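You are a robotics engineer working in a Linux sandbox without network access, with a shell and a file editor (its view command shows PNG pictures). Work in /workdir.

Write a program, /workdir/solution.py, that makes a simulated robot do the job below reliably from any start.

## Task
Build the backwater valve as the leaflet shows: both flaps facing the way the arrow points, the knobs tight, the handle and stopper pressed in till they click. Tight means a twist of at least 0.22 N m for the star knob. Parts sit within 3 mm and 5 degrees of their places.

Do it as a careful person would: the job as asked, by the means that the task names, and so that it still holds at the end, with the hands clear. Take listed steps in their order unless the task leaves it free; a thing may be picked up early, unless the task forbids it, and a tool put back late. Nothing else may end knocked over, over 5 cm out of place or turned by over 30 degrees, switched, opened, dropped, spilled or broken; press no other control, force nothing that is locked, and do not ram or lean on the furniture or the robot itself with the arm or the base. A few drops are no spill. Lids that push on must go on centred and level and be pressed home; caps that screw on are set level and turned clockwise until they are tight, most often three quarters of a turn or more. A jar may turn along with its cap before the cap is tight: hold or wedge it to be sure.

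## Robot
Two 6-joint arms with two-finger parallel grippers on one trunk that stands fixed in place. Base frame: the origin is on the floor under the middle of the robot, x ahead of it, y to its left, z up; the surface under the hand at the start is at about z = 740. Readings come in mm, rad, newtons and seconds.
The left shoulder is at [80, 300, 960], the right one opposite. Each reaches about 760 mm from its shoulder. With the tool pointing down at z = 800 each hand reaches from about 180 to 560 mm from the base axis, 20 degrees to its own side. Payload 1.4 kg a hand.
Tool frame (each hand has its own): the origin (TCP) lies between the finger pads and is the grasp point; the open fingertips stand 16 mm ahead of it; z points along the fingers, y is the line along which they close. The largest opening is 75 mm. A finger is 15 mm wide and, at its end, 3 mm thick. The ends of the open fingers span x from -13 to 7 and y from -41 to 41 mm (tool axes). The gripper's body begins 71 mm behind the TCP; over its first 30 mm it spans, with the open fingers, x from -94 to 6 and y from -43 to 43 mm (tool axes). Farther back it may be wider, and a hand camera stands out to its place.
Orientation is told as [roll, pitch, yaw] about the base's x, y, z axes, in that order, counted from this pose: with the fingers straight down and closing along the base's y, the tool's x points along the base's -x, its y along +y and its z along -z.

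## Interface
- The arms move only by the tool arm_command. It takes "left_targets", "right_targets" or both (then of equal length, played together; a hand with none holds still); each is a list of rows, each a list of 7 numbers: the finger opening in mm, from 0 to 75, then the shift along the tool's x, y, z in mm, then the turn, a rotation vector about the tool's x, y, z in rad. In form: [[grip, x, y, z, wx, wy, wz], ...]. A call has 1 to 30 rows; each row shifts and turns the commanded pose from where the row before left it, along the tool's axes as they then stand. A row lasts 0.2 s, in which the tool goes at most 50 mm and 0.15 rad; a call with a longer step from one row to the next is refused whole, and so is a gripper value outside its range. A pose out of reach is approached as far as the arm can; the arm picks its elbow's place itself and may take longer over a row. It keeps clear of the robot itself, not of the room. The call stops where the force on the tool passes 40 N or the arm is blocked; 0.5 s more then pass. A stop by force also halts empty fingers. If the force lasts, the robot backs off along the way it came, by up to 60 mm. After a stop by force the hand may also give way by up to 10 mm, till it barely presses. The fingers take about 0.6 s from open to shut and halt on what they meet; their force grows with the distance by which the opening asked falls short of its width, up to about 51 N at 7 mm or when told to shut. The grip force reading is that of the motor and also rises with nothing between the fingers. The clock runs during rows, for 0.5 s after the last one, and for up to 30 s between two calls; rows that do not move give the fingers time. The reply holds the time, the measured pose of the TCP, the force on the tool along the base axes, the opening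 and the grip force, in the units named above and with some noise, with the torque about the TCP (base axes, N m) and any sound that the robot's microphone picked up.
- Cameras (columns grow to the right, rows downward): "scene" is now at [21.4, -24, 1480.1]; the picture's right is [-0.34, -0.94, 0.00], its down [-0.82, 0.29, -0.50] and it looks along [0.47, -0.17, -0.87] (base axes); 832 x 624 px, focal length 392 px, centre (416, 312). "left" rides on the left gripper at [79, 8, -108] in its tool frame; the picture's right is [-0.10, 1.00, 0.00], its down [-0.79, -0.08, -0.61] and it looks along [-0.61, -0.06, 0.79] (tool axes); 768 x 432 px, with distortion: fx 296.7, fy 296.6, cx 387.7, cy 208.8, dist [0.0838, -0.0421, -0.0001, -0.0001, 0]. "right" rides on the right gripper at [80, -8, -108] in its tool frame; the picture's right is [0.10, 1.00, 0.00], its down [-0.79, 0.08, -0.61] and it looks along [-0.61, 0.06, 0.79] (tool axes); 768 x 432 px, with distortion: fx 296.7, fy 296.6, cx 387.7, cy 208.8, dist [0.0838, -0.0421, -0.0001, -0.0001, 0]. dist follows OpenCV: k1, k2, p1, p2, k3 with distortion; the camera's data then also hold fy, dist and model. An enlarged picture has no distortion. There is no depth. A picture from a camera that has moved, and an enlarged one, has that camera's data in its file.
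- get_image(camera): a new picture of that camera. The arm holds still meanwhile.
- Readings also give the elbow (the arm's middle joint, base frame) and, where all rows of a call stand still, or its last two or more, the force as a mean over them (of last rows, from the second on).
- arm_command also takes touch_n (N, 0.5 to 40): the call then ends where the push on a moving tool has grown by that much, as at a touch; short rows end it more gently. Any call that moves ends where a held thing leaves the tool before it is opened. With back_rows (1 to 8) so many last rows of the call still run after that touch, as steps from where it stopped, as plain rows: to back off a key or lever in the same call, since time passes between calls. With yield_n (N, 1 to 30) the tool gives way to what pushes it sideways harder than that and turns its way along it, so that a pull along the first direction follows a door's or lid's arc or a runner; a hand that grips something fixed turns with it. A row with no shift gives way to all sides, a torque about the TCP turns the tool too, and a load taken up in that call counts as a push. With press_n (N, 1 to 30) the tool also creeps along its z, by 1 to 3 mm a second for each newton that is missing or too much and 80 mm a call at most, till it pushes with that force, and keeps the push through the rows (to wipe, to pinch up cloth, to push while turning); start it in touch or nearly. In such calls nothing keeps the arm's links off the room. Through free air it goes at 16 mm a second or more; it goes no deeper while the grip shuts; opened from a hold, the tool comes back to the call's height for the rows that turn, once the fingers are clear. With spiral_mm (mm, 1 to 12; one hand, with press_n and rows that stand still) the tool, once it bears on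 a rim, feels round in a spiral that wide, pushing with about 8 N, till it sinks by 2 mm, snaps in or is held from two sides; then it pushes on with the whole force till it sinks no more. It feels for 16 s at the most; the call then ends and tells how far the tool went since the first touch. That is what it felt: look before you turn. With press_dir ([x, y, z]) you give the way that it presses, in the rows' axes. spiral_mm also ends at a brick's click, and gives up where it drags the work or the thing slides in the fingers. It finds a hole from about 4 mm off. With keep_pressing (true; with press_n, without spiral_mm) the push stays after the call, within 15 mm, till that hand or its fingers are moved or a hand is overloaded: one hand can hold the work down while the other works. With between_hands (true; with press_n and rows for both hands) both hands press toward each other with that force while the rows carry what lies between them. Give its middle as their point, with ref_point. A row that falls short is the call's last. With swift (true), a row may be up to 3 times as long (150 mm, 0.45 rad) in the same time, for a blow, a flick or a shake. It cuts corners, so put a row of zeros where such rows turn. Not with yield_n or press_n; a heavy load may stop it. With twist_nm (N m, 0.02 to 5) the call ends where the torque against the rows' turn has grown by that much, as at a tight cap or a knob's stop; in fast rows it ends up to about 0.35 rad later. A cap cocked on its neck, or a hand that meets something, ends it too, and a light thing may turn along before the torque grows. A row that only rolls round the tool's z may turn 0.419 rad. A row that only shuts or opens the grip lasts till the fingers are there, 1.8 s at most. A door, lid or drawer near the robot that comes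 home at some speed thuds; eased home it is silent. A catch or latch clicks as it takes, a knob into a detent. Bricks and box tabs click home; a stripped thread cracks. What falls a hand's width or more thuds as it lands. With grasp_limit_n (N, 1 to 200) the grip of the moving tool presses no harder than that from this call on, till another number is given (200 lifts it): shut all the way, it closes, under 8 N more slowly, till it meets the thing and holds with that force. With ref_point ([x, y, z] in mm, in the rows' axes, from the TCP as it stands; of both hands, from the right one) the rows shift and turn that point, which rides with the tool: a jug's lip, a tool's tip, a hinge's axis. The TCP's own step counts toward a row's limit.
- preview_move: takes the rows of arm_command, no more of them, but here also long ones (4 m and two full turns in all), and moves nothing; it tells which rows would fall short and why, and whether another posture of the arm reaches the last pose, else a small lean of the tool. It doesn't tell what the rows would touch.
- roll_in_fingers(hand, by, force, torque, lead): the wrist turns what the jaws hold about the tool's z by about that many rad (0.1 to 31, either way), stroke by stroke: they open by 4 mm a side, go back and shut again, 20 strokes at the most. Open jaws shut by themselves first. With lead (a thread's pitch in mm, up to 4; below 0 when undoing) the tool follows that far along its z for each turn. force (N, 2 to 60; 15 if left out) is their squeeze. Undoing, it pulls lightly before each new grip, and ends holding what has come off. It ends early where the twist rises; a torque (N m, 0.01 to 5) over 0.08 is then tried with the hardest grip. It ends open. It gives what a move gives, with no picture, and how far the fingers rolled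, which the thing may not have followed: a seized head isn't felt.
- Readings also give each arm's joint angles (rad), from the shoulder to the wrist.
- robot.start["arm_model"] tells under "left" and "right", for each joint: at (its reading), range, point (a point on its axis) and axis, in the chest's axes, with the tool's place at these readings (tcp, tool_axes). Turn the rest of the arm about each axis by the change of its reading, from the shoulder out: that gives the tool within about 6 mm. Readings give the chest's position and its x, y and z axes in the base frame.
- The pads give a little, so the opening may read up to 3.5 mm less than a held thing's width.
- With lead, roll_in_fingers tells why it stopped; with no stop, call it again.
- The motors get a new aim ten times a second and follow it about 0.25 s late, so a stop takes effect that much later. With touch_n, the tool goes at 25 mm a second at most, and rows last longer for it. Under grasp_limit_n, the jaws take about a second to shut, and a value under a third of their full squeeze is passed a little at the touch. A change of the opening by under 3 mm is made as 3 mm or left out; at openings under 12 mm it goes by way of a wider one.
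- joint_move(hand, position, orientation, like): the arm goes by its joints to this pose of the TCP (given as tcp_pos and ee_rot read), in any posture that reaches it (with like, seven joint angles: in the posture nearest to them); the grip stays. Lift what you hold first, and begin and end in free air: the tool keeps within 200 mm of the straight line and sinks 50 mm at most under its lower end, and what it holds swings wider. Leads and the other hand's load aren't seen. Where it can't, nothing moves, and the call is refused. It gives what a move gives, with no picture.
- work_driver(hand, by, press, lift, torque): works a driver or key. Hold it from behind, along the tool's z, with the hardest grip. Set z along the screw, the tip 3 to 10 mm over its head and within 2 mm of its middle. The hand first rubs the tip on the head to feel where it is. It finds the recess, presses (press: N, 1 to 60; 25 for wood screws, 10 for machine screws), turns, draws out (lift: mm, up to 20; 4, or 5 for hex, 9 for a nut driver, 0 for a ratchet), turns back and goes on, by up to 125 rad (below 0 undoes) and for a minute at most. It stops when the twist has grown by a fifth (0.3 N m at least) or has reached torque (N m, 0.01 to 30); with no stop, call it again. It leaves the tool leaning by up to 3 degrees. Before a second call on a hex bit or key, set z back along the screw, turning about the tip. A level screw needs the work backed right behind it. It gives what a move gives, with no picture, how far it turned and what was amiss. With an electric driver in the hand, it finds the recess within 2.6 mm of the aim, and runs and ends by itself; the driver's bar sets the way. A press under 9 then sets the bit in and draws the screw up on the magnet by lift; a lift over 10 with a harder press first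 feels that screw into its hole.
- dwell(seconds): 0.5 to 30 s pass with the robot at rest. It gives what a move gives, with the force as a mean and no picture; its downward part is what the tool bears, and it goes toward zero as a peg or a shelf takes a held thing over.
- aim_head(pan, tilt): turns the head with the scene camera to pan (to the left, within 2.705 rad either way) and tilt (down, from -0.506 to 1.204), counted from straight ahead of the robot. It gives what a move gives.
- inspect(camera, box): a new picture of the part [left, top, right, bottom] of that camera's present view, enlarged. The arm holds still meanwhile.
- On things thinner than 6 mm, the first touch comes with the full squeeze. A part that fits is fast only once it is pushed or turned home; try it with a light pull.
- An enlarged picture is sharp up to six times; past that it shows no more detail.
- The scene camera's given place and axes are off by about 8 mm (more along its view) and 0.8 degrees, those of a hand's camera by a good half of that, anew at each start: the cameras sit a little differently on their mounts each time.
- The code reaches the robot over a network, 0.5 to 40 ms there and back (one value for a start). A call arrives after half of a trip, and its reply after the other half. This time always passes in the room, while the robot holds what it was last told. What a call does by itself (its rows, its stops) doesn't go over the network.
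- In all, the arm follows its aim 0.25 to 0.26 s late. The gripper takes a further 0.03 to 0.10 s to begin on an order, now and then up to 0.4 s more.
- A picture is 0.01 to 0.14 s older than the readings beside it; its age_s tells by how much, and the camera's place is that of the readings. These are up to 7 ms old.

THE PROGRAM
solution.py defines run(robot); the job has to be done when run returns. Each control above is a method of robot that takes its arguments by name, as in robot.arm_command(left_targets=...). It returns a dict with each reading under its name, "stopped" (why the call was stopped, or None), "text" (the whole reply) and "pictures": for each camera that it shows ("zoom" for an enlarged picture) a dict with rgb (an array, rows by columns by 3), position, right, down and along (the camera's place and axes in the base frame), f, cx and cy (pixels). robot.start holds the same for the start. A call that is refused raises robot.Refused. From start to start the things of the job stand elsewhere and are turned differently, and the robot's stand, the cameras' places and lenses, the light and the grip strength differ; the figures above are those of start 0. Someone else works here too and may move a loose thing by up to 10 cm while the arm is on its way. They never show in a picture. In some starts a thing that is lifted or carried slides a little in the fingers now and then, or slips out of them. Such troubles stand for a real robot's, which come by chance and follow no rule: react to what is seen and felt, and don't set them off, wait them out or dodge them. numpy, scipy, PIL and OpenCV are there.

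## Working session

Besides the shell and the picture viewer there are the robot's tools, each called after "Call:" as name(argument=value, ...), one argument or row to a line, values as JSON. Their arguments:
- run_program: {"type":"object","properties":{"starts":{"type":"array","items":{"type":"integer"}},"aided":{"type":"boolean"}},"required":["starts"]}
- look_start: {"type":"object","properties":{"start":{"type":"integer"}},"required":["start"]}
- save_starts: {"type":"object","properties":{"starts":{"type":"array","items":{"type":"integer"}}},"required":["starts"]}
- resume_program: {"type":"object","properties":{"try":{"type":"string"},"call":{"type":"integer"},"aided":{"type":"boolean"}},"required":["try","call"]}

Start 0 reads:
time_s: 0.0
left_tcp_pos: [399.3, 300.3, 884.2]
left_ee_rot: [0.003, -0.003, -0.004]
left_contact_force: [-0.1, -0.6, -0.6]
left_ft_torque: [-0.01, -0.03, 0.0]
left_opening: 74.9
left_finger_force: 0.0
left_joint angles: [0.002, 0.473, 0.0, 1.62, 1.045, 1.574, -0.002]
left_elbow: [200.1, 300.1, 1195.0]
right_tcp_pos: [309.3, -300.6, 884.0]
right_ee_rot: [-0.004, -0.007, 0.0]
right_contact_force: [0.4, 0.0, 0.4]
right_ft_torque: [0.01, 0.03, 0.02]
right_opening: 74.9
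right_finger_force: 0.1
right_joint angles: [0.0, 0.147, 0.0, 2.058, 0.93, 1.574, -0.002]
right_elbow: [118.1, -300.0, 1221.0]
chest position: [-0.1, 0.1, 959.9]
chest axes: [[1.0, 0.0, 0.0], [0.0, 1.0, 0.0], [0.0, 0.0, 1.0]]
head pan, tilt: [-0.342, 1.052]
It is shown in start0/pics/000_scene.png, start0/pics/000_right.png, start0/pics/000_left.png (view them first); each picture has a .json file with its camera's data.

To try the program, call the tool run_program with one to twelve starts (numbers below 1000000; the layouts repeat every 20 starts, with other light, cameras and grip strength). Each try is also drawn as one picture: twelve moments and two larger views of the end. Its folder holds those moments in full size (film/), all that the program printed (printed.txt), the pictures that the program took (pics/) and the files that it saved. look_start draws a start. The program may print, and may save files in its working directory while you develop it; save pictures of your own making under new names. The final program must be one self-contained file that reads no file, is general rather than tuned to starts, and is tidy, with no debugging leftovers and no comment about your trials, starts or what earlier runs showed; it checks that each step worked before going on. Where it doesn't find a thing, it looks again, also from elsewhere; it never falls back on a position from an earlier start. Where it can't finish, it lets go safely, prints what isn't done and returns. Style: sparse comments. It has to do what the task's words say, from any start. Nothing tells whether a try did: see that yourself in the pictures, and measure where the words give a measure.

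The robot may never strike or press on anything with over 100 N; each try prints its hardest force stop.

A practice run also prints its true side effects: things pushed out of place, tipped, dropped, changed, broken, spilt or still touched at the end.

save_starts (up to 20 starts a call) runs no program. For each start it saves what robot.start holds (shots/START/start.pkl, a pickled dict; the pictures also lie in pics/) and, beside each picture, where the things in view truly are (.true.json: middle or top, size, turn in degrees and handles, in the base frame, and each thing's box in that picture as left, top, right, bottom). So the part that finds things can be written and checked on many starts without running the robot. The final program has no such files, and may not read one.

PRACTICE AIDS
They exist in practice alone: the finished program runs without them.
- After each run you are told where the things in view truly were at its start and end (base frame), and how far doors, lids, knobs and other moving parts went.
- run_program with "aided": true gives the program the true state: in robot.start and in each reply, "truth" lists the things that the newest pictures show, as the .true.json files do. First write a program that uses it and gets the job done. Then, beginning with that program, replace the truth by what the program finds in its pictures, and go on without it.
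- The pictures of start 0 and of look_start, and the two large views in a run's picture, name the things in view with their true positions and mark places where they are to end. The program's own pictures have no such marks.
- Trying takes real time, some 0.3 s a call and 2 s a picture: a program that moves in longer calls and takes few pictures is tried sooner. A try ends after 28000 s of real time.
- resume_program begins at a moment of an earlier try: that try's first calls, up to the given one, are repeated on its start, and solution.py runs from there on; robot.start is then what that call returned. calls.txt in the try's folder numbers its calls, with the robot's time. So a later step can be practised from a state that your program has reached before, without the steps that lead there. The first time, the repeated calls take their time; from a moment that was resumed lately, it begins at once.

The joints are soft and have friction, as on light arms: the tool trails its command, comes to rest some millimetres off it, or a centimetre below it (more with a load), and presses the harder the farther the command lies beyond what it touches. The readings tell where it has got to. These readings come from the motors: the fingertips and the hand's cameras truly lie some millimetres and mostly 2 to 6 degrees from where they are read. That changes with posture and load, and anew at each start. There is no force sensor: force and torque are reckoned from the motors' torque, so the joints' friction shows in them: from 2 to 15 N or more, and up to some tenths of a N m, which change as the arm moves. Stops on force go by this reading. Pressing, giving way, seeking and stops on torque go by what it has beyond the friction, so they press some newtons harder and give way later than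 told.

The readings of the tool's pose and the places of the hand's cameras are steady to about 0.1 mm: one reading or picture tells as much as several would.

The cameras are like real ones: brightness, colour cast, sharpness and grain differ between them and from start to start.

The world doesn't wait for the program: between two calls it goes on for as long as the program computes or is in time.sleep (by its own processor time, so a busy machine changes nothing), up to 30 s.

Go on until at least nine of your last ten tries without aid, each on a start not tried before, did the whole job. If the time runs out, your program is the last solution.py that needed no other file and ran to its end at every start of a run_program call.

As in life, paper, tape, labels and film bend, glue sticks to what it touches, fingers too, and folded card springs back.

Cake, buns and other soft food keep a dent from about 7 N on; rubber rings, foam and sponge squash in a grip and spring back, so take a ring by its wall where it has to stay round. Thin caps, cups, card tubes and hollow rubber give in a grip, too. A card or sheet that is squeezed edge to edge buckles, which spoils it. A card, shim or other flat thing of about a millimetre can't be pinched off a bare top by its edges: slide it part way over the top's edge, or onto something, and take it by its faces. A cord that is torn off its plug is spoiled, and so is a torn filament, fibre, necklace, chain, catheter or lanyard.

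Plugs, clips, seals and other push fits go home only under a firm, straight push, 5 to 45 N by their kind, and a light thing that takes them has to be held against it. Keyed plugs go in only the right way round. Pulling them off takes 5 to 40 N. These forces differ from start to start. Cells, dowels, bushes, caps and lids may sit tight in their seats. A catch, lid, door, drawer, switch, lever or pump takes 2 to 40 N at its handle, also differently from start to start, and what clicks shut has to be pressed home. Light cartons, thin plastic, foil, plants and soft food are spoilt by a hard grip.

```bash
cd /workdir; ls -laR . | head -50; cat start0/pics/*.json; nproc; free -g; python3 -c "import numpy, scipy, cv2, PIL; print(numpy.__version__, scipy.__version__, cv2.__version__, PIL.__version__)"; python3 --version
```

```text
.:
total 16
drwxr-xr-x  4 agent agent 4096 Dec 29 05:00 .
drwxr-xr-x 22 root  root  4096 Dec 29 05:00 ..
drwxr-xr-x  2 agent agent 4096 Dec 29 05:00 pics
drwxr-xr-x  3 agent agent 4096 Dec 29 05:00 start0

./pics:
total 8
drwxr-xr-x 2 agent agent 4096 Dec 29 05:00 .
drwxr-xr-x 4 agent agent 4096 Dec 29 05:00 ..

./start0:
total 12
drwxr-xr-x 3 agent agent 4096 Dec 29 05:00 .
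drwxr-xr-x 4 agent agent 4096 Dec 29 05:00 ..
drwxr-xr-x 2 agent agent 4096 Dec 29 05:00 pics

./start0/pics:
total 1688
drwxr-xr-x 2 agent agent   4096 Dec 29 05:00 .
drwxr-xr-x 3 agent agent   4096 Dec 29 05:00 ..
-rw-r--r-- 1 agent agent    274 Jan  1  1970 000_left.json
-rw-r--r-- 1 agent agent 457702 Jan  1  1970 000_left.png
-rw-r--r-- 1 agent agent    276 Jan  1  1970 000_right.json
-rw-r--r-- 1 agent agent 418762 Jan  1  1970 000_right.png
-rw-r--r-- 1 agent agent    196 Jan  1  1970 000_scene.json
-rw-r--r-- 1 agent agent 826169 Jan  1  1970 000_scene.png
{"position": [319.3, 308.3, 991.5], "right": [0.0996, 0.995, 0.0056], "down": [0.7847, -0.0819, 0.6144], "along": [0.6118, -0.0569, -0.789], "f": 296.7, "cx": 387.7, "cy": 208.8, "fy": 296.6, "dist": [0.0838, -0.0421, -0.0001, -0.0001, 0], "model": "radial", "age_s": 0.026}{"position": [228.8, -308.5, 991.2], "right": [-0.0994, 0.9951, -0.0024], "down": [0.7816, 0.0795, 0.6188], "along": [0.6159, 0.0597, -0.7856], "f": 296.7, "cx": 387.7, "cy": 208.8, "fy": 296.6, "dist": [0.0838, -0.0421, -0.0001, -0.0001, 0], "model": "radial", "age_s": 0.02}{"position": [21.4, -24.0, 1480.1], "right": [-0.3361, -0.9418, 0.0], "down": [-0.8181, 0.2919, -0.4954], "along": [0.4666, -0.1665, -0.8686], "f": 391.8, "cx": 416.0, "cy": 312.0, "age_s": 0.025}2
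               total        used        free      shared  buff/cache   available
Mem:               3           0           3           0           0           3
Swap:              0           0           0
2.3.5 1.16.1 4.12.0 12.3.0
Python 3.13.15
```

View /workdir/start0/pics/000_scene.png

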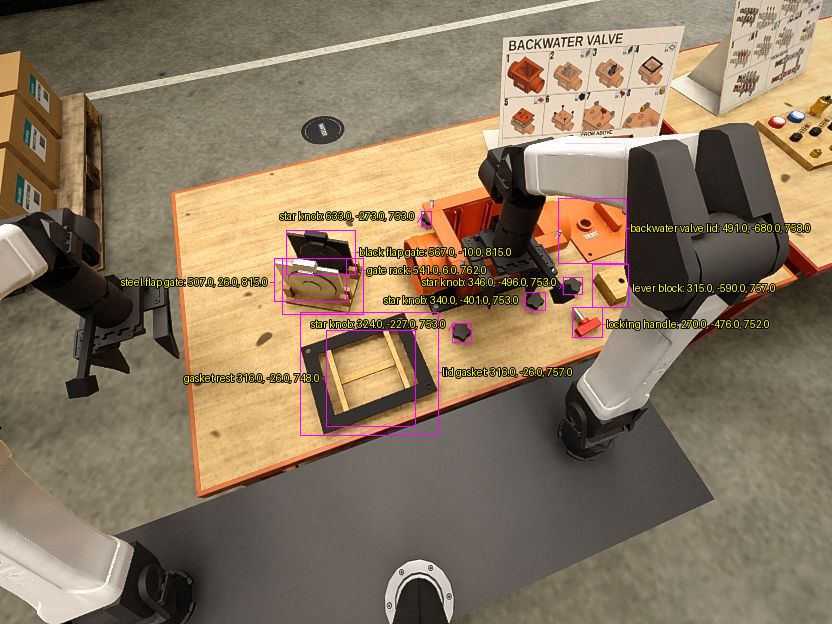

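View /workdir/start0/pics/000_right.png

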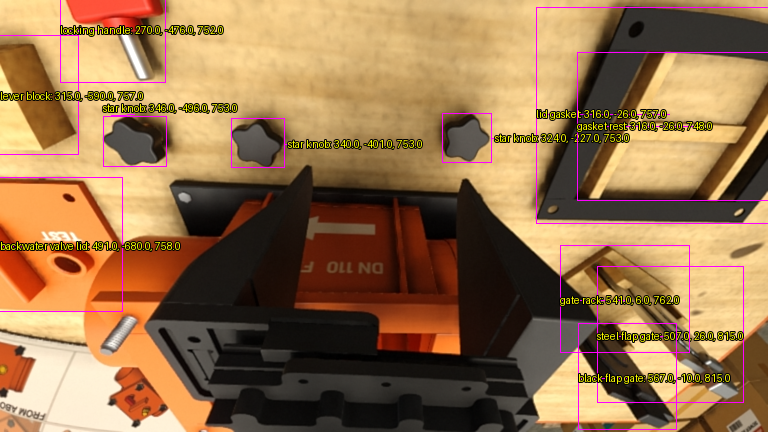

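View /workdir/start0/pics/000_left.png

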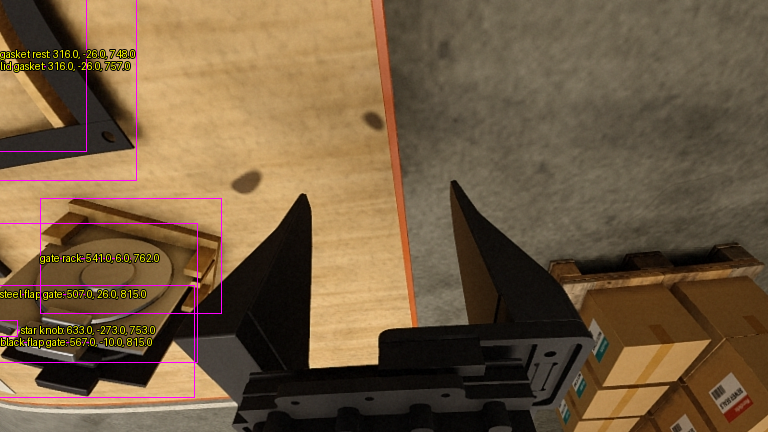

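Call:
save_starts(
  starts=[0,1,2,3,4,5,6,7,8,9,10,11,12,13,14,15,16,17,18,19],
)

```text
shots/0: start.pkl, pics/000_scene.true.json, pics/000_right.true.json, pics/000_left.true.json
shots/1: start.pkl, pics/000_scene.true.json, pics/000_right.true.json, pics/000_left.true.json
shots/2: start.pkl, pics/000_scene.true.json, pics/000_right.true.json, pics/000_left.true.json
shots/3: start.pkl, pics/000_scene.true.json, pics/000_right.true.json, pics/000_left.true.json
shots/4: start.pkl, pics/000_scene.true.json, pics/000_right.true.json, pics/000_left.true.json
shots/5: start.pkl, pics/000_scene.true.json, pics/000_right.true.json, pics/000_left.true.json
shots/6: start.pkl, pics/000_scene.true.json, pics/000_right.true.json, pics/000_left.true.json
start 7: the simulator could not run this start; take another
shots/8: start.pkl, pics/000_scene.true.json, pics/000_right.true.json, pics/000_left.true.json
shots/9: start.pkl, pics/000_scene.true.json, pics/000_right.true.json, pics/000_left.true.json
shots/10: start.pkl, pics/000_scene.true.json, pics/000_right.true.json, pics/000_left.true.json
shots/11: start.pkl, pics/000_scene.true.json, pics/000_right.true.json, pics/000_left.true.json
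shots/12: start.pkl, pics/000_scene.true.json, pics/000_right.true.json, pics/000_left.true.json
shots/13: start.pkl, pics/000_scene.true.json, pics/000_right.true.json, pics/000_left.true.json
shots/14: start.pkl, pics/000_scene.true.json, pics/000_right.true.json, pics/000_left.true.json
shots/15: start.pkl, pics/000_scene.true.json, pics/000_right.true.json, pics/000_left.true.json
shots/16: start.pkl, pics/000_scene.true.json, pics/000_right.true.json, pics/000_left.true.json
shots/17: start.pkl, pics/000_scene.true.json, pics/000_right.true.json, pics/000_left.true.json
shots/18: start.pkl, pics/000_scene.true.json, pics/000_right.true.json, pics/000_left.true.json
shots/19: start.pkl, pics/000_scene.true.json, pics/000_right.true.json, pics/000_left.true.json
```

```bash
cd /workdir; ls -R shots/0; cat shots/0/pics/000_scene.true.json; echo; python3 -c "
import pickle
d=pickle.load(open('shots/0/start.pkl','rb'))
for k,v in d.items():
    if k=='pictures':
        for c,p in v.items(): print(c,{a:(b if a!='rgb' else b.shape) for a,b in p.items()})
    else: print(k,':',v)
"
```

```text
shots/0:
pics
start.pkl

shots/0/pics:
000_left.json
000_left.png
000_left.true.json
000_right.json
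000_right.png
000_right.true.json
000_scene.json
000_scene.png
000_scene.true.json
{"time_s": 0.0, "things": [{"name": "steel flap gate", "centre": [507.0, 26.0, 815.0], "size": [19.0, 124.0, 130.0], "yaw": 149.0, "tilt": 2, "foot_top_z": [750.0, 880.0], "box": [274, 258, 346, 301]}, {"name": "black flap gate", "centre": [567.0, -10.0, 815.0], "size": [19.0, 124.0, 130.0], "yaw": 149.0, "tilt": 2, "foot_top_z": [750.0, 880.0], "box": [286, 230, 355, 274]}, {"name": "lid gasket", "centre": [316.0, -26.0, 757.0], "size": [220.0, 180.0, 3.0], "yaw": -89.0, "tilt": 0, "foot_top_z": [756.0, 759.0], "box": [300, 312, 438, 435]}, {"name": "backwater valve lid", "centre": [491.0, -680.0, 758.0], "size": [224.0, 184.0, 36.0], "yaw": -89.0, "tilt": 0, "foot_top_z": [740.0, 776.0], "box": [558, 198, 626, 263]}, {"name": "star knob", "centre": [324.0, -227.0, 753.0], "size": [37.0, 38.0, 26.0], "yaw": 170.0, "tilt": 0, "foot_top_z": [740.0, 766.0], "box": [452, 323, 471, 342]}, {"name": "star knob", "centre": [346.0, -496.0, 753.0], "size": [37.0, 38.0, 26.0], "yaw": -99.0, "tilt": 0, "foot_top_z": [740.0, 766.0], "box": [563, 277, 582, 294]}, {"name": "star knob", "centre": [633.0, -273.0, 753.0], "size": [37.0, 38.0, 26.0], "yaw": 78.0, "tilt": 0, "foot_top_z": [740.0, 766.0], "box": [421, 211, 431, 226]}, {"name": "star knob", "centre": [340.0, -401.0, 753.0], "size": [37.0, 38.0, 26.0], "yaw": -122.0, "tilt": 0, "foot_top_z": [740.0, 766.0], "box": [525, 292, 545, 310]}, {"name": "locking handle", "centre": [270.0, -476.0, 752.0], "size": [56.0, 22.0, 58.0], "yaw": -80.0, "tilt": 98, "foot_top_z": [737.0, 767.0], "box": [572, 307, 602, 337]}, {"name": "gasket rest", "centre": [316.0, -26.0, 748.0], "size": [130.0, 176.0, 16.0], "yaw": -89.0, "tilt": 0, "foot_top_z": [740.0, 756.0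], "box": [326, 330, 415, 426]}, {"name": "lever block", "centre": [315.0, -590.0, 757.0], "size": [70.0, 70.0, 34.0], "yaw": -90.0, "tilt": 0, "foot_top_z": [740.0, 774.0], "box": [592, 264, 628, 307]}, {"name": "gate rack", "centre": [541.0, 6.0, 762.0], "size": [120.0, 140.0, 45.0], "yaw": -31.0, "tilt": 0, "foot_top_z": [740.0, 785.0], "box": [282, 258, 363, 314]}]}
stopped : None
text : time_s: 0.0
left_tcp_pos: [399.3, 300.3, 884.2]
left_ee_rot: [0.003, -0.003, -0.004]
left_contact_force: [-0.1, -0.6, -0.6]
left_ft_torque: [-0.01, -0.03, 0.0]
left_opening: 74.9
left_finger_force: 0.0
left_joint angles: [0.002, 0.473, 0.0, 1.62, 1.045, 1.574, -0.002]
left_elbow: [200.1, 300.1, 1195.0]
right_tcp_pos: [309.3, -300.6, 884.0]
right_ee_rot: [-0.004, -0.007, 0.0]
right_contact_force: [0.4, 0.0, 0.4]
right_ft_torque: [0.01, 0.03, 0.02]
right_opening: 74.9
right_finger_force: 0.1
right_joint angles: [0.0, 0.147, 0.0, 2.058, 0.93, 1.574, -0.002]
right_elbow: [118.1, -300.0, 1221.0]
chest position: [-0.1, 0.1, 959.9]
chest axes: [[1.0, 0.0, 0.0], [0.0, 1.0, 0.0], [0.0, 0.0, 1.0]]
head pan, tilt: [-0.342, 1.052]
time_s : 0.0
left_tcp_pos : [399.3, 300.3, 884.2]
left_ee_rot : [0.003, -0.003, -0.004]
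left_contact_force : [-0.1, -0.6, -0.6]
left_ft_torque : [-0.01, -0.03, 0.0]
left_opening : 74.9
left_finger_force : 0.0
left_joint angles : [0.002, 0.473, 0.0, 1.62, 1.045, 1.574, -0.002]
left_elbow : [200.1, 300.1, 1195.0]
right_tcp_pos : [309.3, -300.6, 884.0]
right_ee_rot : [-0.004, -0.007, 0.0]
right_contact_force : [0.4, 0.0, 0.4]
right_ft_torque : [0.01, 0.03, 0.02]
right_opening : 74.9
right_finger_force : 0.1
right_joint angles : [0.0, 0.147, 0.0, 2.058, 0.93, 1.574, -0.002]
right_elbow : [118.1, -300.0, 1221.0]
chest position : [-0.1, 0.1, 959.9]
chest axes : [[1.0, 0.0, 0.0], [0.0, 1.0, 0.0], [0.0, 0.0, 1.0]]
head pan, tilt : [-0.342, 1.052]
scene {'position': array([  21.4,  -24. , 1480.1]), 'right': array([-0.3361, -0.9418,  0.    ]), 'down': array([-0.8181,  0.2919, -0.4954]), 'along': array([ 0.4666, -0.1665, -0.8686]), 'f': 391.8, 'cx': 416.0, 'cy': 312.0, 'age_s': 0.025, 'rgb': (624, 832, 3)}
right {'position': array([ 228.8, -308.5,  991.2]), 'right': array([-0.0994,  0.9951, -0.0024]), 'down': array([0.7816, 0.0795, 0.6188]), 'along': array([ 0.6159,  0.0597, -0.7856]), 'f': 296.7, 'cx': 387.7, 'cy': 208.8, 'fy': 296.6, 'dist': array([ 0.0838, -0.0421, -0.0001, -0.0001,  0.    ]), 'model': 'radial', 'age_s': 0.02, 'rgb': (432, 768, 3)}
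left {'position': array([319.3, 308.3, 991.5]), 'right': array([0.0996, 0.995 , 0.0056]), 'down': array([ 0.7847, -0.0819,  0.6144]), 'along': array([ 0.6118, -0.0569, -0.789 ]), 'f': 296.7, 'cx': 387.7, 'cy': 208.8, 'fy': 296.6, 'dist': array([ 0.0838, -0.0421, -0.0001, -0.0001,  0.    ]), 'model': 'radial', 'age_s': 0.026, 'rgb': (432, 768, 3)}
arm_model : {'left': {'at': [0.00122, 0.47316, 0.0, 1.62001, 1.0458, 1.57429, -0.00244], 'range': [[-2.58309, 3.01942], [-1.53589, 2.05949], [0.0, 0.0], [0.03491, 3.05433], [-1.53589, 1.53589], [0.03491, 3.10669], [-2.05949, 2.05949]], 'point': [[60.0, 300.0, -40.9], [80.0, 300.0, 0.0], [80.0, 300.0, 0.0], [200.3, 299.8, 235.0], [442.6, 299.5, 164.8], [482.3, 299.5, 90.9], [442.9, 299.7, 55.5]], 'axis': [[0.0, 0.0, -1.0], [0.0012, 1.0, 0.0], [0.0, 0.0, 0.0], [0.0012, 1.0, 0.0], [0.0012, 1.0, 0.0], [1.0, -0.0012, 0.0027], [-0.0027, -0.0034, 1.0]], 'slides': [False, False, False, False, False, False, False], 'tcp': [399.2, 300.3, -75.7], 'tool_axes': [[-1.0, 0.0036, -0.0026], [0.0036, 1.0, 0.0034], [0.0027, 0.0034, -1.0]]}, 'right': {'at': [-0.00087, 0.14626, 0.0, 2.05757, 0.93009, 1.57394, -0.0014], 'range': [[-2.58309, 3.01942], [-1.53589, 2.05949], [0.0, 0.0], [0.03491, 3.05433], [-1.53589, 1.53589], [0.03491, 3.10669], [-2.05949, 2.05949]], 'point': [[60.0, -300.0, -40.9], [80.0, -300.0, 0.0], [80.0, -300.0, 0.0], [118.5, -300.0, 261.2], [351.5, -300.2, 164.6], [391.6, -300.3, 90.9], [352.3, -300.3, 55.3]], 'axis': [[0.0, 0.0, 1.0], [0.0008, 1.0, 0.0], [0.0, 0.0, 0.0], [0.0008, 1.0, 0.0], [0.0008, 1.0, 0.0], [-1.0, 0.0008, -0.0076], [0.0076, -0.0031, -1.0]], 'slides': [False, False, False, False, False, False, False], 'tcp': [309.3, -300.8, -76.0], 'tool_axes': [[-1.0, -0.0006, -0.0076], [-0.0006, 1.0, -0.0031], [0.0076, -0.0031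, -1.0]]}}
```

```bash
cd /workdir; mkdir -p tmp; python3 -c "
from PIL import Image
import os
ids=[i for i in range(20) if os.path.exists(f'shots/{i}')]
for k in range(0,len(ids),4):
    im=Image.new('RGB',(1664,1248))
    for j,i in enumerate(ids[k:k+4]):
        im.paste(Image.open(f'shots/{i}/pics/000_scene.png'),((j%2)*832,(j//2)*624))
    im.save(f'tmp/m{k//4}.jpg',quality=90)
"
python3 - <<'E'
import json,os,pickle
for i in range(20):
    if not os.path.exists(f'/workdir/shots/{i}'): continue
    d=pickle.load(open(f'/workdir/shots/{i}/start.pkl','rb'))
    seen={}
    for c in ['scene','left','right']:
        for t in json.load(open(f'/workdir/shots/{i}/pics/000_{c}.true.json'))['things']:
            seen[(t['name'],tuple(t['centre']))]=t
    print('---',i,d['left_tcp_pos'],d['right_tcp_pos'],d['head pan, tilt'],d['chest position'])
    print('; '.join(f"{t['name']} {[int(x) for x in t['centre']]} y{int(t['yaw'])}" for k,t in sorted(seen.items())))
E
```

```text
--- 0 [399.3, 300.3, 884.2] [309.3, -300.6, 884.0] [-0.342, 1.052] [-0.1, 0.1, 959.9]
backwater valve lid [491, -680, 758] y-89; black flap gate [567, -10, 815] y149; gasket rest [316, -26, 748] y-89; gate rack [541, 6, 762] y-31; lever block [315, -590, 757] y-90; lid gasket [316, -26, 757] y-89; locking handle [270, -476, 752] y-80; star knob [324, -227, 753] y170; star knob [340, -401, 753] y-122; star knob [346, -496, 753] y-99; star knob [633, -273, 753] y78; steel flap gate [507, 26, 815] y149
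--- 1 [399.4, 300.3, 885.3] [291.1, -571.1, 886.2] [-0.22, 0.934] [-0.0, 0.0, 959.9]
backwater valve lid [588, -475, 758] y-177; black flap gate [749, 169, 815] y166; gasket rest [492, 208, 748] y-87; gate rack [720, 176, 762] y-14; lever block [415, -340, 757] y-90; lid gasket [492, 208, 757] y-87; locking handle [450, -280, 769] y-72; star knob [345, -141, 753] y150; star knob [379, -66, 753] y-54; star knob [410, -425, 753] y-139; star knob [440, -189, 753] y155; steel flap gate [682, 186, 815] y166; test stopper [406, -558, 756] y105
--- 2 [399.0, 300.3, 884.8] [399.1, -300.4, 884.2] [-0.026, 0.969] [0.2, -0.0, 960.0]
backwater valve lid [600, -415, 758] y85; black flap gate [637, 206, 815] y-178; gasket rest [404, 229, 748] y-90; gate rack [607, 205, 762] y2; lever block [415, -290, 757] y-90; lid gasket [404, 229, 757] y-90; locking handle [481, -221, 752] y-95; star knob [350, 65, 753] y76; star knob [357, -31, 753] y53; star knob [398, -177, 753] y10; star knob [416, 48, 753] y-129; steel flap gate [567, 204, 815] y-178; test stopper [434, -75, 756] y-91
--- 3 [399.7, 300.9, 885.1] [399.5, -299.9, 884.5] [-0.058, 0.906] [0.0, -0.2, 959.9]
backwater valve lid [599, -301, 758] y-96; black flap gate [782, 285, 815] y150; gasket rest [436, 358, 748] y-99; gate rack [756, 300, 762] y-30; lever block [415, -240, 757] y-90; lid gasket [436, 358, 757] y-99; locking handle [365, -343, 752] y123; star knob [342, -120, 753] y-77; star knob [374, 76, 753] y-25; star knob [408, 188, 753] y-29; star knob [411, -15, 753] y117; steel flap gate [721, 319, 815] y150; test stopper [448, -371, 756] y-13
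--- 4 [486.4, 195.6, 886.3] [399.9, -301.1, 884.9] [0.529, 1.126] [0.0, 0.1, 959.9]
backwater valve leaflet [845, 381, 873] y-56; backwater valve lid [672, 136, 758] y129; black flap gate [338, 668, 815] y-157; gasket rest [155, 467, 748] y-27; lever block [499, 88, 757] y-45; lid gasket [155, 467, 757] y-27; locking handle [459, 26, 752] y-146; star knob [264, 307, 753] y86; star knob [344, 135, 753] y-94; star knob [441, 176, 753] y56; steel flap gate [273, 640, 815] y-157; test stopper [621, -30, 756] y175
--- 5 [399.5, 300.3, 885.1] [399.5, -300.5, 884.5] [-0.086, 1.014] [-0.2, -0.1, 959.8]
backwater valve lid [589, -345, 758] y-85; black flap gate [775, 165, 815] y176; gasket rest [472, 269, 748] y-125; gate rack [745, 168, 762] y-4; lever block [415, -290, 757] y-90; lid gasket [472, 269, 757] y-125; locking handle [355, -208, 752] y153; star knob [363, 49, 753] y168; star knob [384, -67, 753] y-121; star knob [395, -482, 753] y6; star knob [438, 7, 753] y137; steel flap gate [705, 171, 815] y176; test stopper [446, -192, 756] y-176
--- 6 [399.4, 300.4, 884.9] [399.5, -300.9, 884.6] [-0.11, 1.033] [-0.0, -0.1, 960.1]
backwater valve lid [585, -431, 758] y2; black flap gate [693, 181, 815] y165; gasket rest [433, 191, 748] y-87; gate rack [664, 188, 762] y-15; lever block [415, -390, 757] y-90; lid gasket [433, 191, 757] y-87; locking handle [400, -288, 752] y109; star knob [332, -424, 753] y144; star knob [396, -115, 753] y-107; star knob [399, -34, 753] y-7; star knob [419, -208, 753] y-44; steel flap gate [625, 199, 815] y165; test stopper [433, -516, 756] y75
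--- 8 [400.0, 299.5, 884.7] [398.8, -300.6, 884.4] [0.082, 0.841] [-0.0, 0.1, 959.9]
backwater valve lid [577, -368, 758] y-83; black flap gate [713, 231, 815] y-176; gasket rest [411, 234, 748] y-87; gate rack [683, 229, 762] y4; lever block [415, -290, 757] y-90; lid gasket [411, 234, 757] y-87; locking handle [359, -112, 752] y144; star knob [379, -2, 753] y59; star knob [381, -381, 753] y-15; star knob [550, 185, 753] y-64; steel flap gate [643, 226, 815] y-176; test stopper [455, -180, 756] y74
--- 9 [398.6, 300.7, 885.0] [399.4, -300.8, 884.4] [0.08, 0.913] [-0.1, -0.1, 959.9]
backwater valve lid [596, -416, 758] y0; black flap gate [718, 194, 815] y149; gasket rest [479, 280, 748] y-81; gate rack [692, 209, 762] y-31; lever block [415, -340, 757] y-90; lid gasket [479, 280, 757] y-81; locking handle [382, -424, 752] y174; star knob [342, -71, 753] y-168; star knob [373, -190, 753] y-160; star knob [425, -271, 753] y100; star knob [474, 88, 753] y137; steel flap gate [658, 230, 815] y149; test stopper [436, -96, 756] y176
--- 10 [399.8, 301.1, 884.7] [399.4, -300.2, 884.1] [0.051, 0.948] [-0.1, -0.1, 959.8]
backwater valve lid [600, -486, 758] y85; black flap gate [716, 232, 815] y144; gasket rest [441, 305, 748] y-73; gate rack [692, 250, 762] y-36; lever block [415, -290, 757] y-90; lid gasket [441, 305, 757] y-73; locking handle [387, -200, 752] y-167; star knob [322, 12, 753] y-152; star knob [339, -319, 753] y-133; star knob [384, -424, 753] y82; star knob [394, 18, 753] y-115; steel flap gate [659, 274, 815] y144; test stopper [551, -306, 756] y-69
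--- 11 [399.4, 300.2, 884.7] [398.7, -300.2, 884.4] [0.113, 0.85] [-0.0, -0.1, 960.0]
backwater valve lid [611, -295, 758] y-91; black flap gate [757, 326, 815] y-160; gasket rest [449, 373, 748] y-76; gate rack [728, 316, 762] y20; lever block [415, -240, 757] y-90; lid gasket [449, 373, 757] y-76; locking handle [349, -91, 752] y-30; star knob [397, 171, 753] y180; star knob [411, 81, 753] y-2; star knob [434, -338, 753] y-110; star knob [440, -61, 753] y-75; steel flap gate [691, 302, 815] y-160; test stopper [442, -453, 756] y-21
--- 12 [398.9, 300.4, 885.1] [399.3, -300.9, 884.5] [-0.084, 0.909] [-0.1, -0.1, 960.0]
backwater valve leaflet [838, -405, 873] y-111; backwater valve lid [506, -514, 758] y82; black flap gate [728, 159, 815] y-147; gasket rest [504, 255, 748] y-87; gate rack [703, 143, 762] y33; lever block [415, -340, 757] y-90; lid gasket [504, 255, 757] y-87; locking handle [416, -216, 752] y-81; star knob [325, 13, 753] y-177; star knob [384, -143, 753] y-179; star knob [404, 40, 753] y163; star knob [407, -51, 753] y5; steel flap gate [669, 121, 815] y-147; test stopper [361, -451, 756] y81
--- 13 [498.7, 300.7, 885.3] [399.2, -301.2, 884.3] [0.803, 0.906] [0.1, 0.0, 960.0]
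backwater valve leaflet [760, 456, 873] y-62; backwater valve lid [593, 235, 758] y-46; black flap gate [261, 777, 815] y-123; lever block [428, 159, 757] y-45; lid gasket [61, 534, 757] y-39; locking handle [675, 64, 752] y42; star knob [319, 292, 753] y9; star knob [334, 152, 753] y-44; star knob [351, 638, 753] y-161; steel flap gate [223, 718, 815] y-123; test stopper [474, 64, 756] y-63
--- 14 [187.3, 626.1, 885.4] [399.7, -300.4, 884.4] [0.361, 1.016] [-0.1, -0.2, 960.0]
backwater valve leaflet [770, -83, 873] y-108; backwater valve lid [484, -93, 758] y-93; black flap gate [569, 609, 815] y-167; gasket rest [340, 597, 748] y-92; gate rack [539, 602, 762] y13; lever block [315, 10, 757] y-90; lid gasket [340, 597, 757] y-92; locking handle [298, -141, 752] y-152; star knob [268, 375, 753] y85; star knob [289, 83, 753] y168; star knob [332, 159, 753] y-63; star knob [657, 266, 753] y53; steel flap gate [500, 593, 815] y-167; test stopper [230, -48, 756] y69
--- 15 [399.2, 299.9, 884.8] [186.9, -621.4, 885.6] [-0.88, 0.908] [0.1, 0.1, 960.1]
backwater valve leaflet [381, -843, 873] y-143; backwater valve lid [133, -705, 758] y-140; black flap gate [709, -337, 815] y144; lever block [88, -499, 757] y-135; lid gasket [506, -167, 757] y-166; locking handle [352, -625, 752] y61; star knob [203, -335, 753] y76; star knob [233, -264, 753] y58; star knob [291, -312, 753] y1; steel flap gate [653, -296, 815] y144; test stopper [-28, -609, 756] y-125
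--- 16 [399.4, 299.1, 885.2] [399.4, -300.2, 884.6] [0.168, 0.909] [-0.0, 0.1, 960.2]
backwater valve lid [574, -423, 758] y179; black flap gate [740, 285, 815] y160; gasket rest [479, 338, 748] y-68; gate rack [712, 295, 762] y-20; lever block [415, -240, 757] y-90; lid gasket [479, 338, 757] y-68; locking handle [418, -165, 752] y83; star knob [339, -232, 753] y71; star knob [356, 9, 753] y-99; star knob [418, 111, 753] y52; star knob [436, 16, 753] y96; steel flap gate [674, 309, 815] y160; test stopper [495, -276, 756] y-61
--- 17 [399.4, 300.3, 885.6] [397.6, -300.3, 884.6] [-0.056, 1.004] [-0.1, -0.1, 960.0]
backwater valve lid [604, -325, 758] y-83; black flap gate [682, 213, 815] y177; gasket rest [424, 290, 748] y-96; gate rack [652, 214, 762] y-3; lever block [415, -290, 757] y-90; lid gasket [424, 290, 757] y-96; locking handle [434, -401, 752] y77; star knob [328, -209, 753] y175; star knob [375, -68, 753] y-79; star knob [400, 22, 753] y-96; star knob [422, 112, 753] y124; steel flap gate [612, 216, 815] y177; test stopper [447, -489, 756] y97
--- 18 [399.6, 299.7, 885.4] [398.8, -300.9, 884.3] [-0.063, 1.004] [0.1, 0.1, 960.1]
backwater valve lid [561, -489, 758] y0; black flap gate [744, 213, 815] y167; gasket rest [481, 235, 748] y-72; gate rack [715, 220, 762] y-13; lever block [415, -340, 757] y-90; lid gasket [481, 235, 757] y-72; locking handle [370, -65, 752] y121; star knob [370, -437, 753] y-135; star knob [448, -192, 753] y-115; star knob [520, -305, 753] y-174; steel flap gate [676, 229, 815] y167; test stopper [400, -510, 756] y-165
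--- 19 [400.5, 300.2, 885.0] [399.8, -300.5, 884.2] [-0.094, 0.894] [-0.1, 0.1, 960.1]
backwater valve lid [496, -432, 758] y-77; black flap gate [746, 247, 815] y155; gasket rest [469, 318, 748] y-89; gate rack [718, 259, 762] y-25; lever block [415, -240, 757] y-90; lid gasket [469, 318, 757] y-89; locking handle [573, -216, 752] y-59; star knob [341, -113, 753] y90; star knob [400, 120, 753] y165; star knob [413, -34, 753] y49; star knob [447, 50, 753] y8; steel flap gate [682, 276, 815] y155; test stopper [432, -147, 756] y-31
```

View /workdir/tmp/m0.jpg

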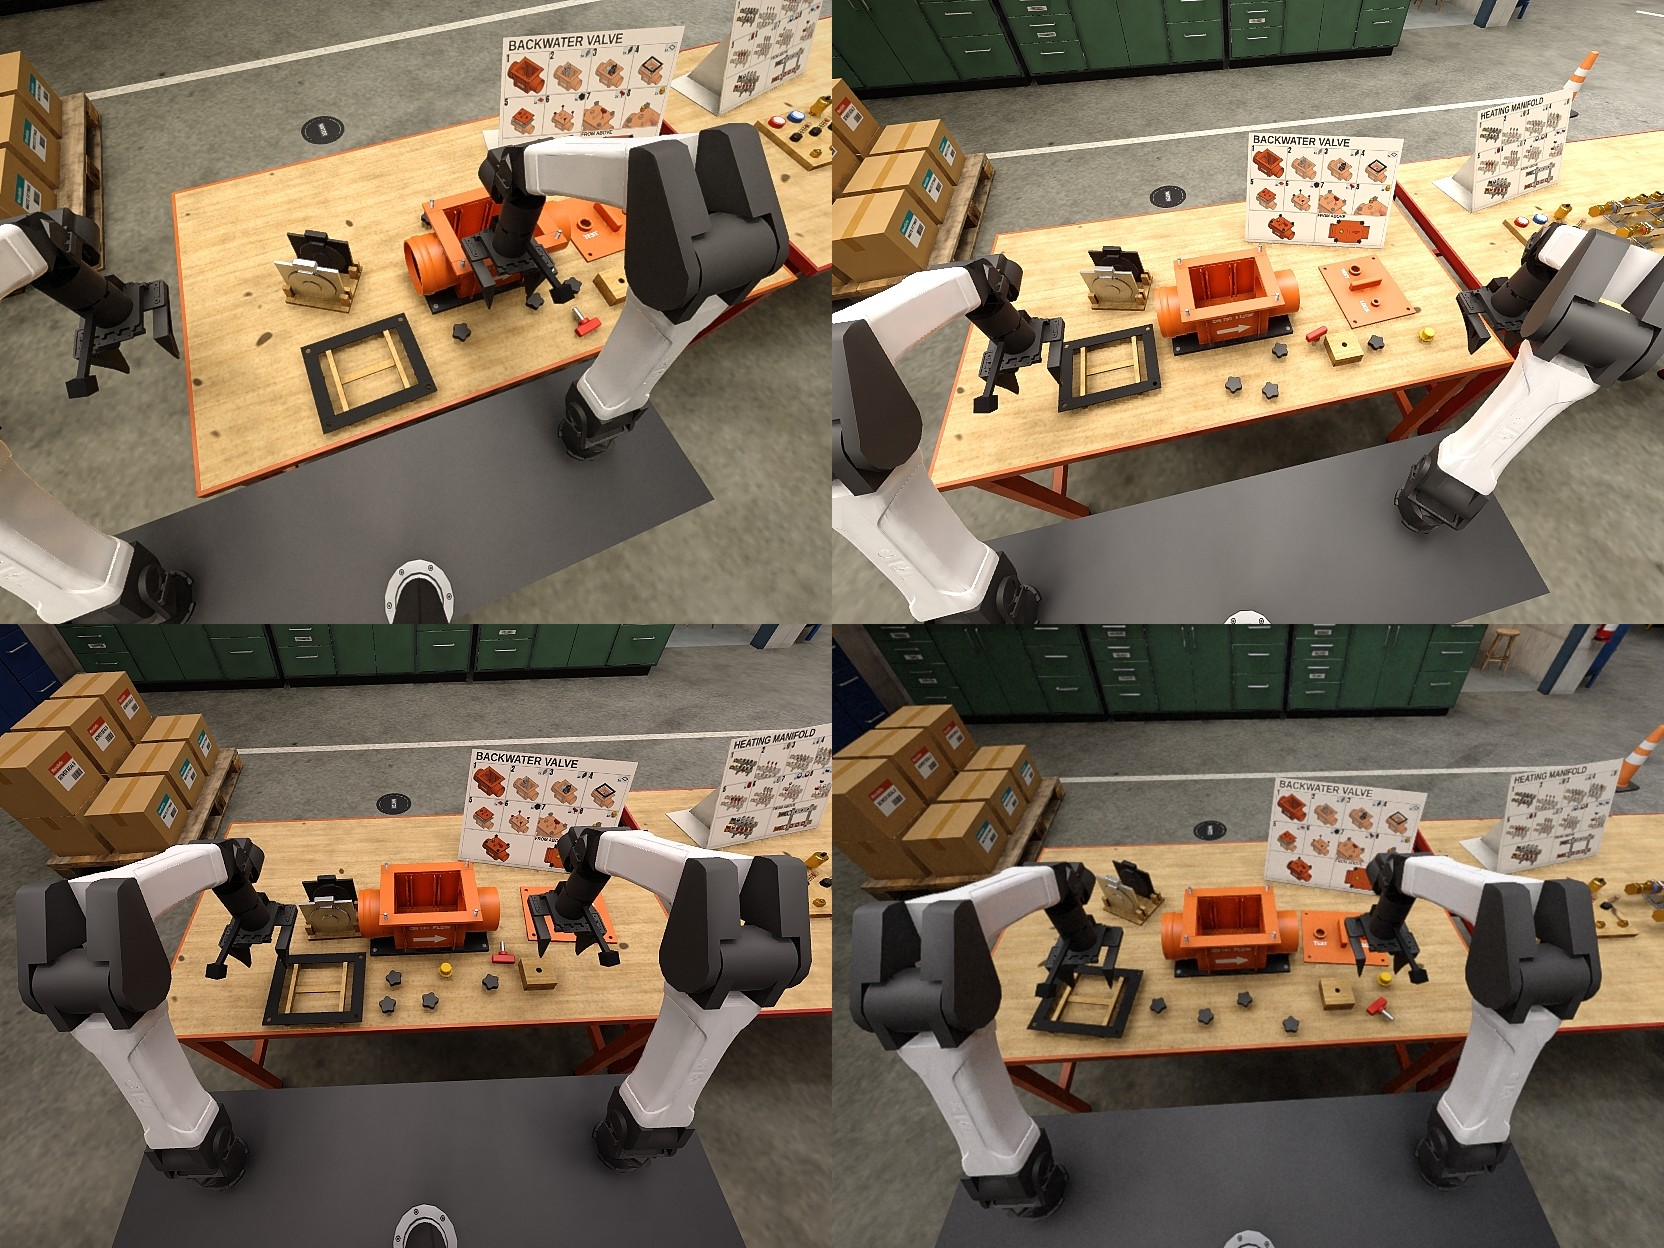

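```bash
cd /workdir; cat > solution.py <<'E'
def run(robot):
    print([m for m in dir(robot) if not m.startswith('_')])
    print(robot.start.get('truth'))
    for box in ([410,125,580,255],[415,140,495,200],[490,140,570,200],[415,178,495,238],[485,178,565,238],[470,205,560,255],
                [320,240,480,360],[245,235,345,320],[480,245,600,335],[460,315,620,385],[215,315,345,420]):
        r=robot.inspect(camera='scene',box=box)
        p=r['pictures']['zoom']
        print(box,{k:(v if k!='rgb' else v.shape) for k,v in p.items()})
    print(r['text'])
    print(r.keys())
E
```

```text
(no output)
```

Call:
run_program(
  starts=[1],
  aided=true,
)

```text
start 1: the program ran to its end; ended at 0 s after 11 calls; force stops 0; side effects: none; picture: runs/002_start1/film.png
truly, at the start (base frame, mm): steel flap gate middle [682.0, 186.0, 815.0], turned 166.0 degrees; black flap gate middle [749.0, 169.0, 815.0], turned 166.0 degrees; lid gasket middle [492.0, 208.0, 757.0], turned -87.0 degrees; backwater valve lid middle [588.0, -475.0, 758.0], turned -177.0 degrees; star knob middle [379.0, -66.0, 753.0], turned -54.0 degrees; star knob middle [345.0, -141.0, 753.0], turned 150.0 degrees; star knob middle [410.0, -425.0, 753.0], turned -139.0 degrees; star knob middle [440.0, -189.0, 753.0], turned 155.0 degrees; locking handle middle [450.0, -280.0, 769.0], turned -72.0 degrees; test stopper middle [406.0, -558.0, 756.0], turned 105.0 degrees; gasket rest middle [492.0, 208.0, 748.0], turned -87.0 degrees; lever block middle [415.0, -340.0, 757.0], turned -90.0 degrees; gate rack middle [720.0, 176.0, 762.0], turned -14.0 degrees
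truly, at the end (base frame, mm): steel flap gate middle [682.0, 186.0, 815.0], turned 166.0 degrees; black flap gate middle [749.0, 169.0, 815.0], turned 166.0 degrees; lid gasket middle [492.0, 208.0, 757.0], turned -87.0 degrees; backwater valve lid middle [588.0, -475.0, 758.0], turned -177.0 degrees; star knob middle [379.0, -66.0, 753.0], turned -54.0 degrees; star knob middle [345.0, -141.0, 753.0], turned 150.0 degrees; star knob middle [410.0, -425.0, 753.0], turned -139.0 degrees; star knob middle [440.0, -189.0, 753.0], turned 155.0 degrees; locking handle middle [450.0, -280.0, 769.0], turned -72.0 degrees; test stopper middle [406.0, -558.0, 756.0], turned 105.0 degrees; gasket rest middle [492.0, 208.0, 748.0], turned -87.0 degrees; lever block middle [415.0, -340.0, 757.0], turned -90.0 degrees; gate rack middle [720.0, 176.0, 762.0], turned -14.0 degrees
along': array([ 0.581 , -0.1301, -0.8034]), 'f': 3734.3, 'cx': -769.6, 'cy': 1788.8, 'age_s': 0.017, 'rgb': (624, 832, 3)}
[415, 178, 495, 238] {'position': array([  32. ,  -17.5, 1489.2]), 'right': array([-0.2185, -0.9758,  0.    ]), 'down': array([-0.784 ,  0.1755, -0.5954]), 'along': array([ 0.581 , -0.1301, -0.8034]), 'f': 3734.3, 'cx': 10.4, 'cy': 1393.6, 'age_s': 0.047, 'rgb': (624, 832, 3)}
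[485, 178, 565, 238] {'position': array([  32. ,  -17.5, 1489.2]), 'right': array([-0.2185, -0.9758,  0.    ]), 'down': array([-0.784 ,  0.1755, -0.5954]), 'along': array([ 0.581 , -0.1301, -0.8034]), 'f': 3734.3, 'cx': -717.6, 'cy': 1393.6, 'age_s': 0.044, 'rgb': (624, 832, 3)}
[470, 205, 560, 255] {'position': array([  32. ,  -17.5, 1489.2]), 'right': array([-0.2185, -0.9758,  0.    ]), 'down': array([-0.784 ,  0.1755, -0.5954]), 'along': array([ 0.581 , -0.1301, -0.8034]), 'f': 3319.3, 'cx': -499.2, 'cy': 1070.0, 'age_s': 0.04, 'rgb': (624, 832, 3)}
[320, 240, 480, 360] {'position': array([  32. ,  -17.5, 1489.2]), 'right': array([-0.2185, -0.9758,  0.    ]), 'down': array([-0.784 ,  0.1755, -0.5954]), 'along': array([ 0.581 , -0.1301, -0.8034]), 'f': 1867.1, 'cx': 499.2, 'cy': 374.4, 'age_s': 0.037, 'rgb': (624, 832, 3)}
[245, 235, 345, 320] {'position': array([  32. ,  -17.5, 1489.2]), 'right': array([-0.2185, -0.9758,  0.    ]), 'down': array([-0.784 ,  0.1755, -0.5954]), 'along': array([ 0.581 , -0.1301, -0.8034]), 'f': 2635.9, 'cx': 1304.3, 'cy': 565.3, 'age_s': 0.043, 'rgb': (624, 832, 3)}
[480, 245, 600, 335] {'position': array([  32. ,  -17.5, 1489.2]), 'right': array([-0.2185, -0.9758,  0.    ]), 'down': array([-0.784 ,  0.1755, -0.5954]), 'along': array([ 0.581 , -0.1301, -0.8034]), 'f': 2489.5, 'cx': -443.7, 'cy': 464.5, 'age_s': 0.03, 'rgb': (624, 832, 3)}
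[460, 315, 620, 385] {'position': array([  32. ,  -17.5, 1489.2]), 'right': array([-0.2185, -0.9758,  0.    ]), 'down': array([-0.784 ,  0.1755, -0.5954]), 'along': array([ 0.581 , -0.1301, -0.8034]), 'f': 1867.1, 'cx': -228.8, 'cy': 114.4, 'age_s': 0.026, 'rgb': (624, 832, 3)}
[215, 315, 345, 420] {'position': array([  32. ,  -17.5, 1489.2]), 'right': array([-0.2185, -0.9758,  0.    ]), 'down': array([-0.784 ,  0.1755, -0.5954]), 'along': array([ 0.581 , -0.1301, -0.8034]), 'f': 2133.9, 'cx': 1224.2, 'cy': -17.8, 'age_s': 0.023, 'rgb': (624, 832, 3)}
5.94 times; it has an f, cx and cy of its own
dict_keys(['stopped', 'text', '5.94 times; it has an f, cx and cy of its own', 'truth', 'pictures'])
```

```bash
cd /workdir; ls -R runs | head -60; cat runs/002_start1/calls.txt; head -c 3000 runs/002_start1/printed.txt
```

```text
runs:
002_start1

runs/002_start1:
calls.txt
film
film.png
pics
printed.txt
solution.py

runs/002_start1/film:
00_0s.png
01_0s.png
02_0s.png
03_0s.png
04_0s.png
05_0s.png
06_0s.png
07_0s.png
08_0s.png
09_0s.png
10_0s.png
11_0s.png

runs/002_start1/pics:
000_left.json
000_left.png
000_right.json
000_right.png
000_scene.json
000_scene.png
001_zoom.json
001_zoom.png
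002_zoom.json
002_zoom.png
003_zoom.json
003_zoom.png
004_zoom.json
004_zoom.png
005_zoom.json
005_zoom.png
006_zoom.json
006_zoom.png
007_zoom.json
007_zoom.png
008_zoom.json
008_zoom.png
009_zoom.json
009_zoom.png
010_zoom.json
010_zoom.png
011_zoom.json
011_zoom.png
1 0.1 s inspect
2 0.1 s inspect
3 0.1 s inspect
4 0.1 s inspect
5 0.2 s inspect
6 0.2 s inspect
7 0.2 s inspect
8 0.3 s inspect
9 0.3 s inspect
10 0.3 s inspect
11 0.4 s inspect
['Refused', 'start']
[{'name': 'steel flap gate', 'centre': [682.0, 186.0, 815.0], 'size': [19.0, 124.0, 130.0], 'yaw': 166.0, 'tilt': 2, 'foot_top_z': [750.0, 880.0]}, {'name': 'black flap gate', 'centre': [749.0, 169.0, 815.0], 'size': [19.0, 124.0, 130.0], 'yaw': 166.0, 'tilt': 2, 'foot_top_z': [750.0, 880.0]}, {'name': 'lid gasket', 'centre': [492.0, 208.0, 757.0], 'size': [220.0, 180.0, 3.0], 'yaw': -87.0, 'tilt': 0, 'foot_top_z': [756.0, 759.0]}, {'name': 'backwater valve lid', 'centre': [588.0, -475.0, 758.0], 'size': [224.0, 184.0, 36.0], 'yaw': -177.0, 'tilt': 0, 'foot_top_z': [740.0, 776.0]}, {'name': 'star knob', 'centre': [379.0, -66.0, 753.0], 'size': [37.0, 38.0, 26.0], 'yaw': -54.0, 'tilt': 0, 'foot_top_z': [740.0, 766.0]}, {'name': 'star knob', 'centre': [345.0, -141.0, 753.0], 'size': [37.0, 38.0, 26.0], 'yaw': 150.0, 'tilt': 0, 'foot_top_z': [740.0, 766.0]}, {'name': 'star knob', 'centre': [410.0, -425.0, 753.0], 'size': [37.0, 38.0, 26.0], 'yaw': -139.0, 'tilt': 0, 'foot_top_z': [740.0, 766.0]}, {'name': 'star knob', 'centre': [440.0, -189.0, 753.0], 'size': [37.0, 38.0, 26.0], 'yaw': 155.0, 'tilt': 0, 'foot_top_z': [740.0, 766.0]}, {'name': 'locking handle', 'centre': [450.0, -280.0, 769.0], 'size': [56.0, 22.0, 58.0], 'yaw': -72.0, 'tilt': 0, 'foot_top_z': [740.0, 798.0]}, {'name': 'test stopper', 'centre': [406.0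, -558.0, 756.0], 'size': [35.0, 35.0, 32.0], 'yaw': 105.0, 'tilt': 0, 'foot_top_z': [740.0, 772.0]}, {'name': 'gasket rest', 'centre': [492.0, 208.0, 748.0], 'size': [130.0, 176.0, 16.0], 'yaw': -87.0, 'tilt': 0, 'foot_top_z': [740.0, 756.0]}, {'name': 'lever block', 'centre': [415.0, -340.0, 757.0], 'size': [70.0, 70.0, 34.0], 'yaw': -90.0, 'tilt': 0, 'foot_top_z': [740.0, 774.0]}, {'name': 'gate rack', 'centre': [720.0, 176.0, 762.0], 'size': [120.0, 140.0, 45.0], 'yaw': -14.0, 'tilt': 0, 'foot_top_z': [740.0, 785.0]}]
[410, 125, 580, 255] {'position': array([  32. ,  -17.5, 1489.2]), 'right': array([-0.2185, -0.9758,  0.    ]), 'down': array([-0.784 ,  0.1755, -0.5954]), 'along': array([ 0.581 , -0.1301, -0.8034]), 'f': 1723.5, 'cx': 36.8, 'cy': 897.6, 'age_s': 0.047, 'rgb': (624, 832, 3)}
[415, 140, 495, 200] {'position': array([  32. ,  -17.5, 1489.2]), 'right': array([-0.2185, -0.9758,  0.    ]), 'down': array([-0.784 ,  0.1755, -0.5954]), 'along': array([ 0.581 , -0.1301, -0.8034]), 'f': 3734.3, 'cx': 10.4, 'cy': 1788.8, 'age_s': 0.044, 'rgb': (624, 832, 3)}
[490, 140, 570, 200] {'position': array([  32. ,  -17.5, 1489.2]), 'right': array([-0.2185, -0.9758,  0.    ]), 'down': array([-0.784 ,  0.1755, -0.5954]), 'along': array([ 0.581 , -0.1301, -0.8034]), 'f': 3734.3, 'cx': -769.6, 'cy': 1788.8, 'age_s': 0.017, 'rgb': (624, 832, 3)}
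[415, 178, 495, 238] {'position': array([  32. ,  -17.5, 1489.2]), 'right': array([-0.2185, -0.9758,  0.    ]), 'down': array([-0.784 ,  0.1755, -0.5954]), 'along': array([ 0.581 , -0.1301, -0.8034]), 'f': 3734.3, 'cx': 10.4, 'cy': 1393.6, 'age_s': 0.047, 'rgb': (624, 832, 3)}
[48
```

View /workdir/runs/002_start1/pics/001_zoom.png

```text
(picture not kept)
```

```bash
cd /workdir; cat > mont.py <<'E'
import sys
from PIL import Image
def mont(out,files,cols=2,scale=1.0):
    ims=[Image.open(f).convert('RGB') for f in files]
    w=max(i.width for i in ims);h=max(i.height for i in ims)
    rows=(len(ims)+cols-1)//cols
    m=Image.new('RGB',(w*cols,h*rows))
    for j,i in enumerate(ims): m.paste(i,((j%cols)*w,(j//cols)*h))
    if scale!=1: m=m.resize((int(m.width*scale),int(m.height*scale)),Image.LANCZOS)
    m.save(out,quality=92)
if __name__=='__main__':
    mont(sys.argv[1],sys.argv[4:],int(sys.argv[2]),float(sys.argv[3]))
E
P=runs/002_start1/pics; python3 mont.py tmp/a.jpg 2 1 $P/00[2-5]_zoom.png; python3 mont.py tmp/b.jpg 2 1 $P/00[6-9]_zoom.png;  python3 mont.py tmp/c.jpg 2 1 $P/01[01]_zoom.png
```

```text
(no output)
```

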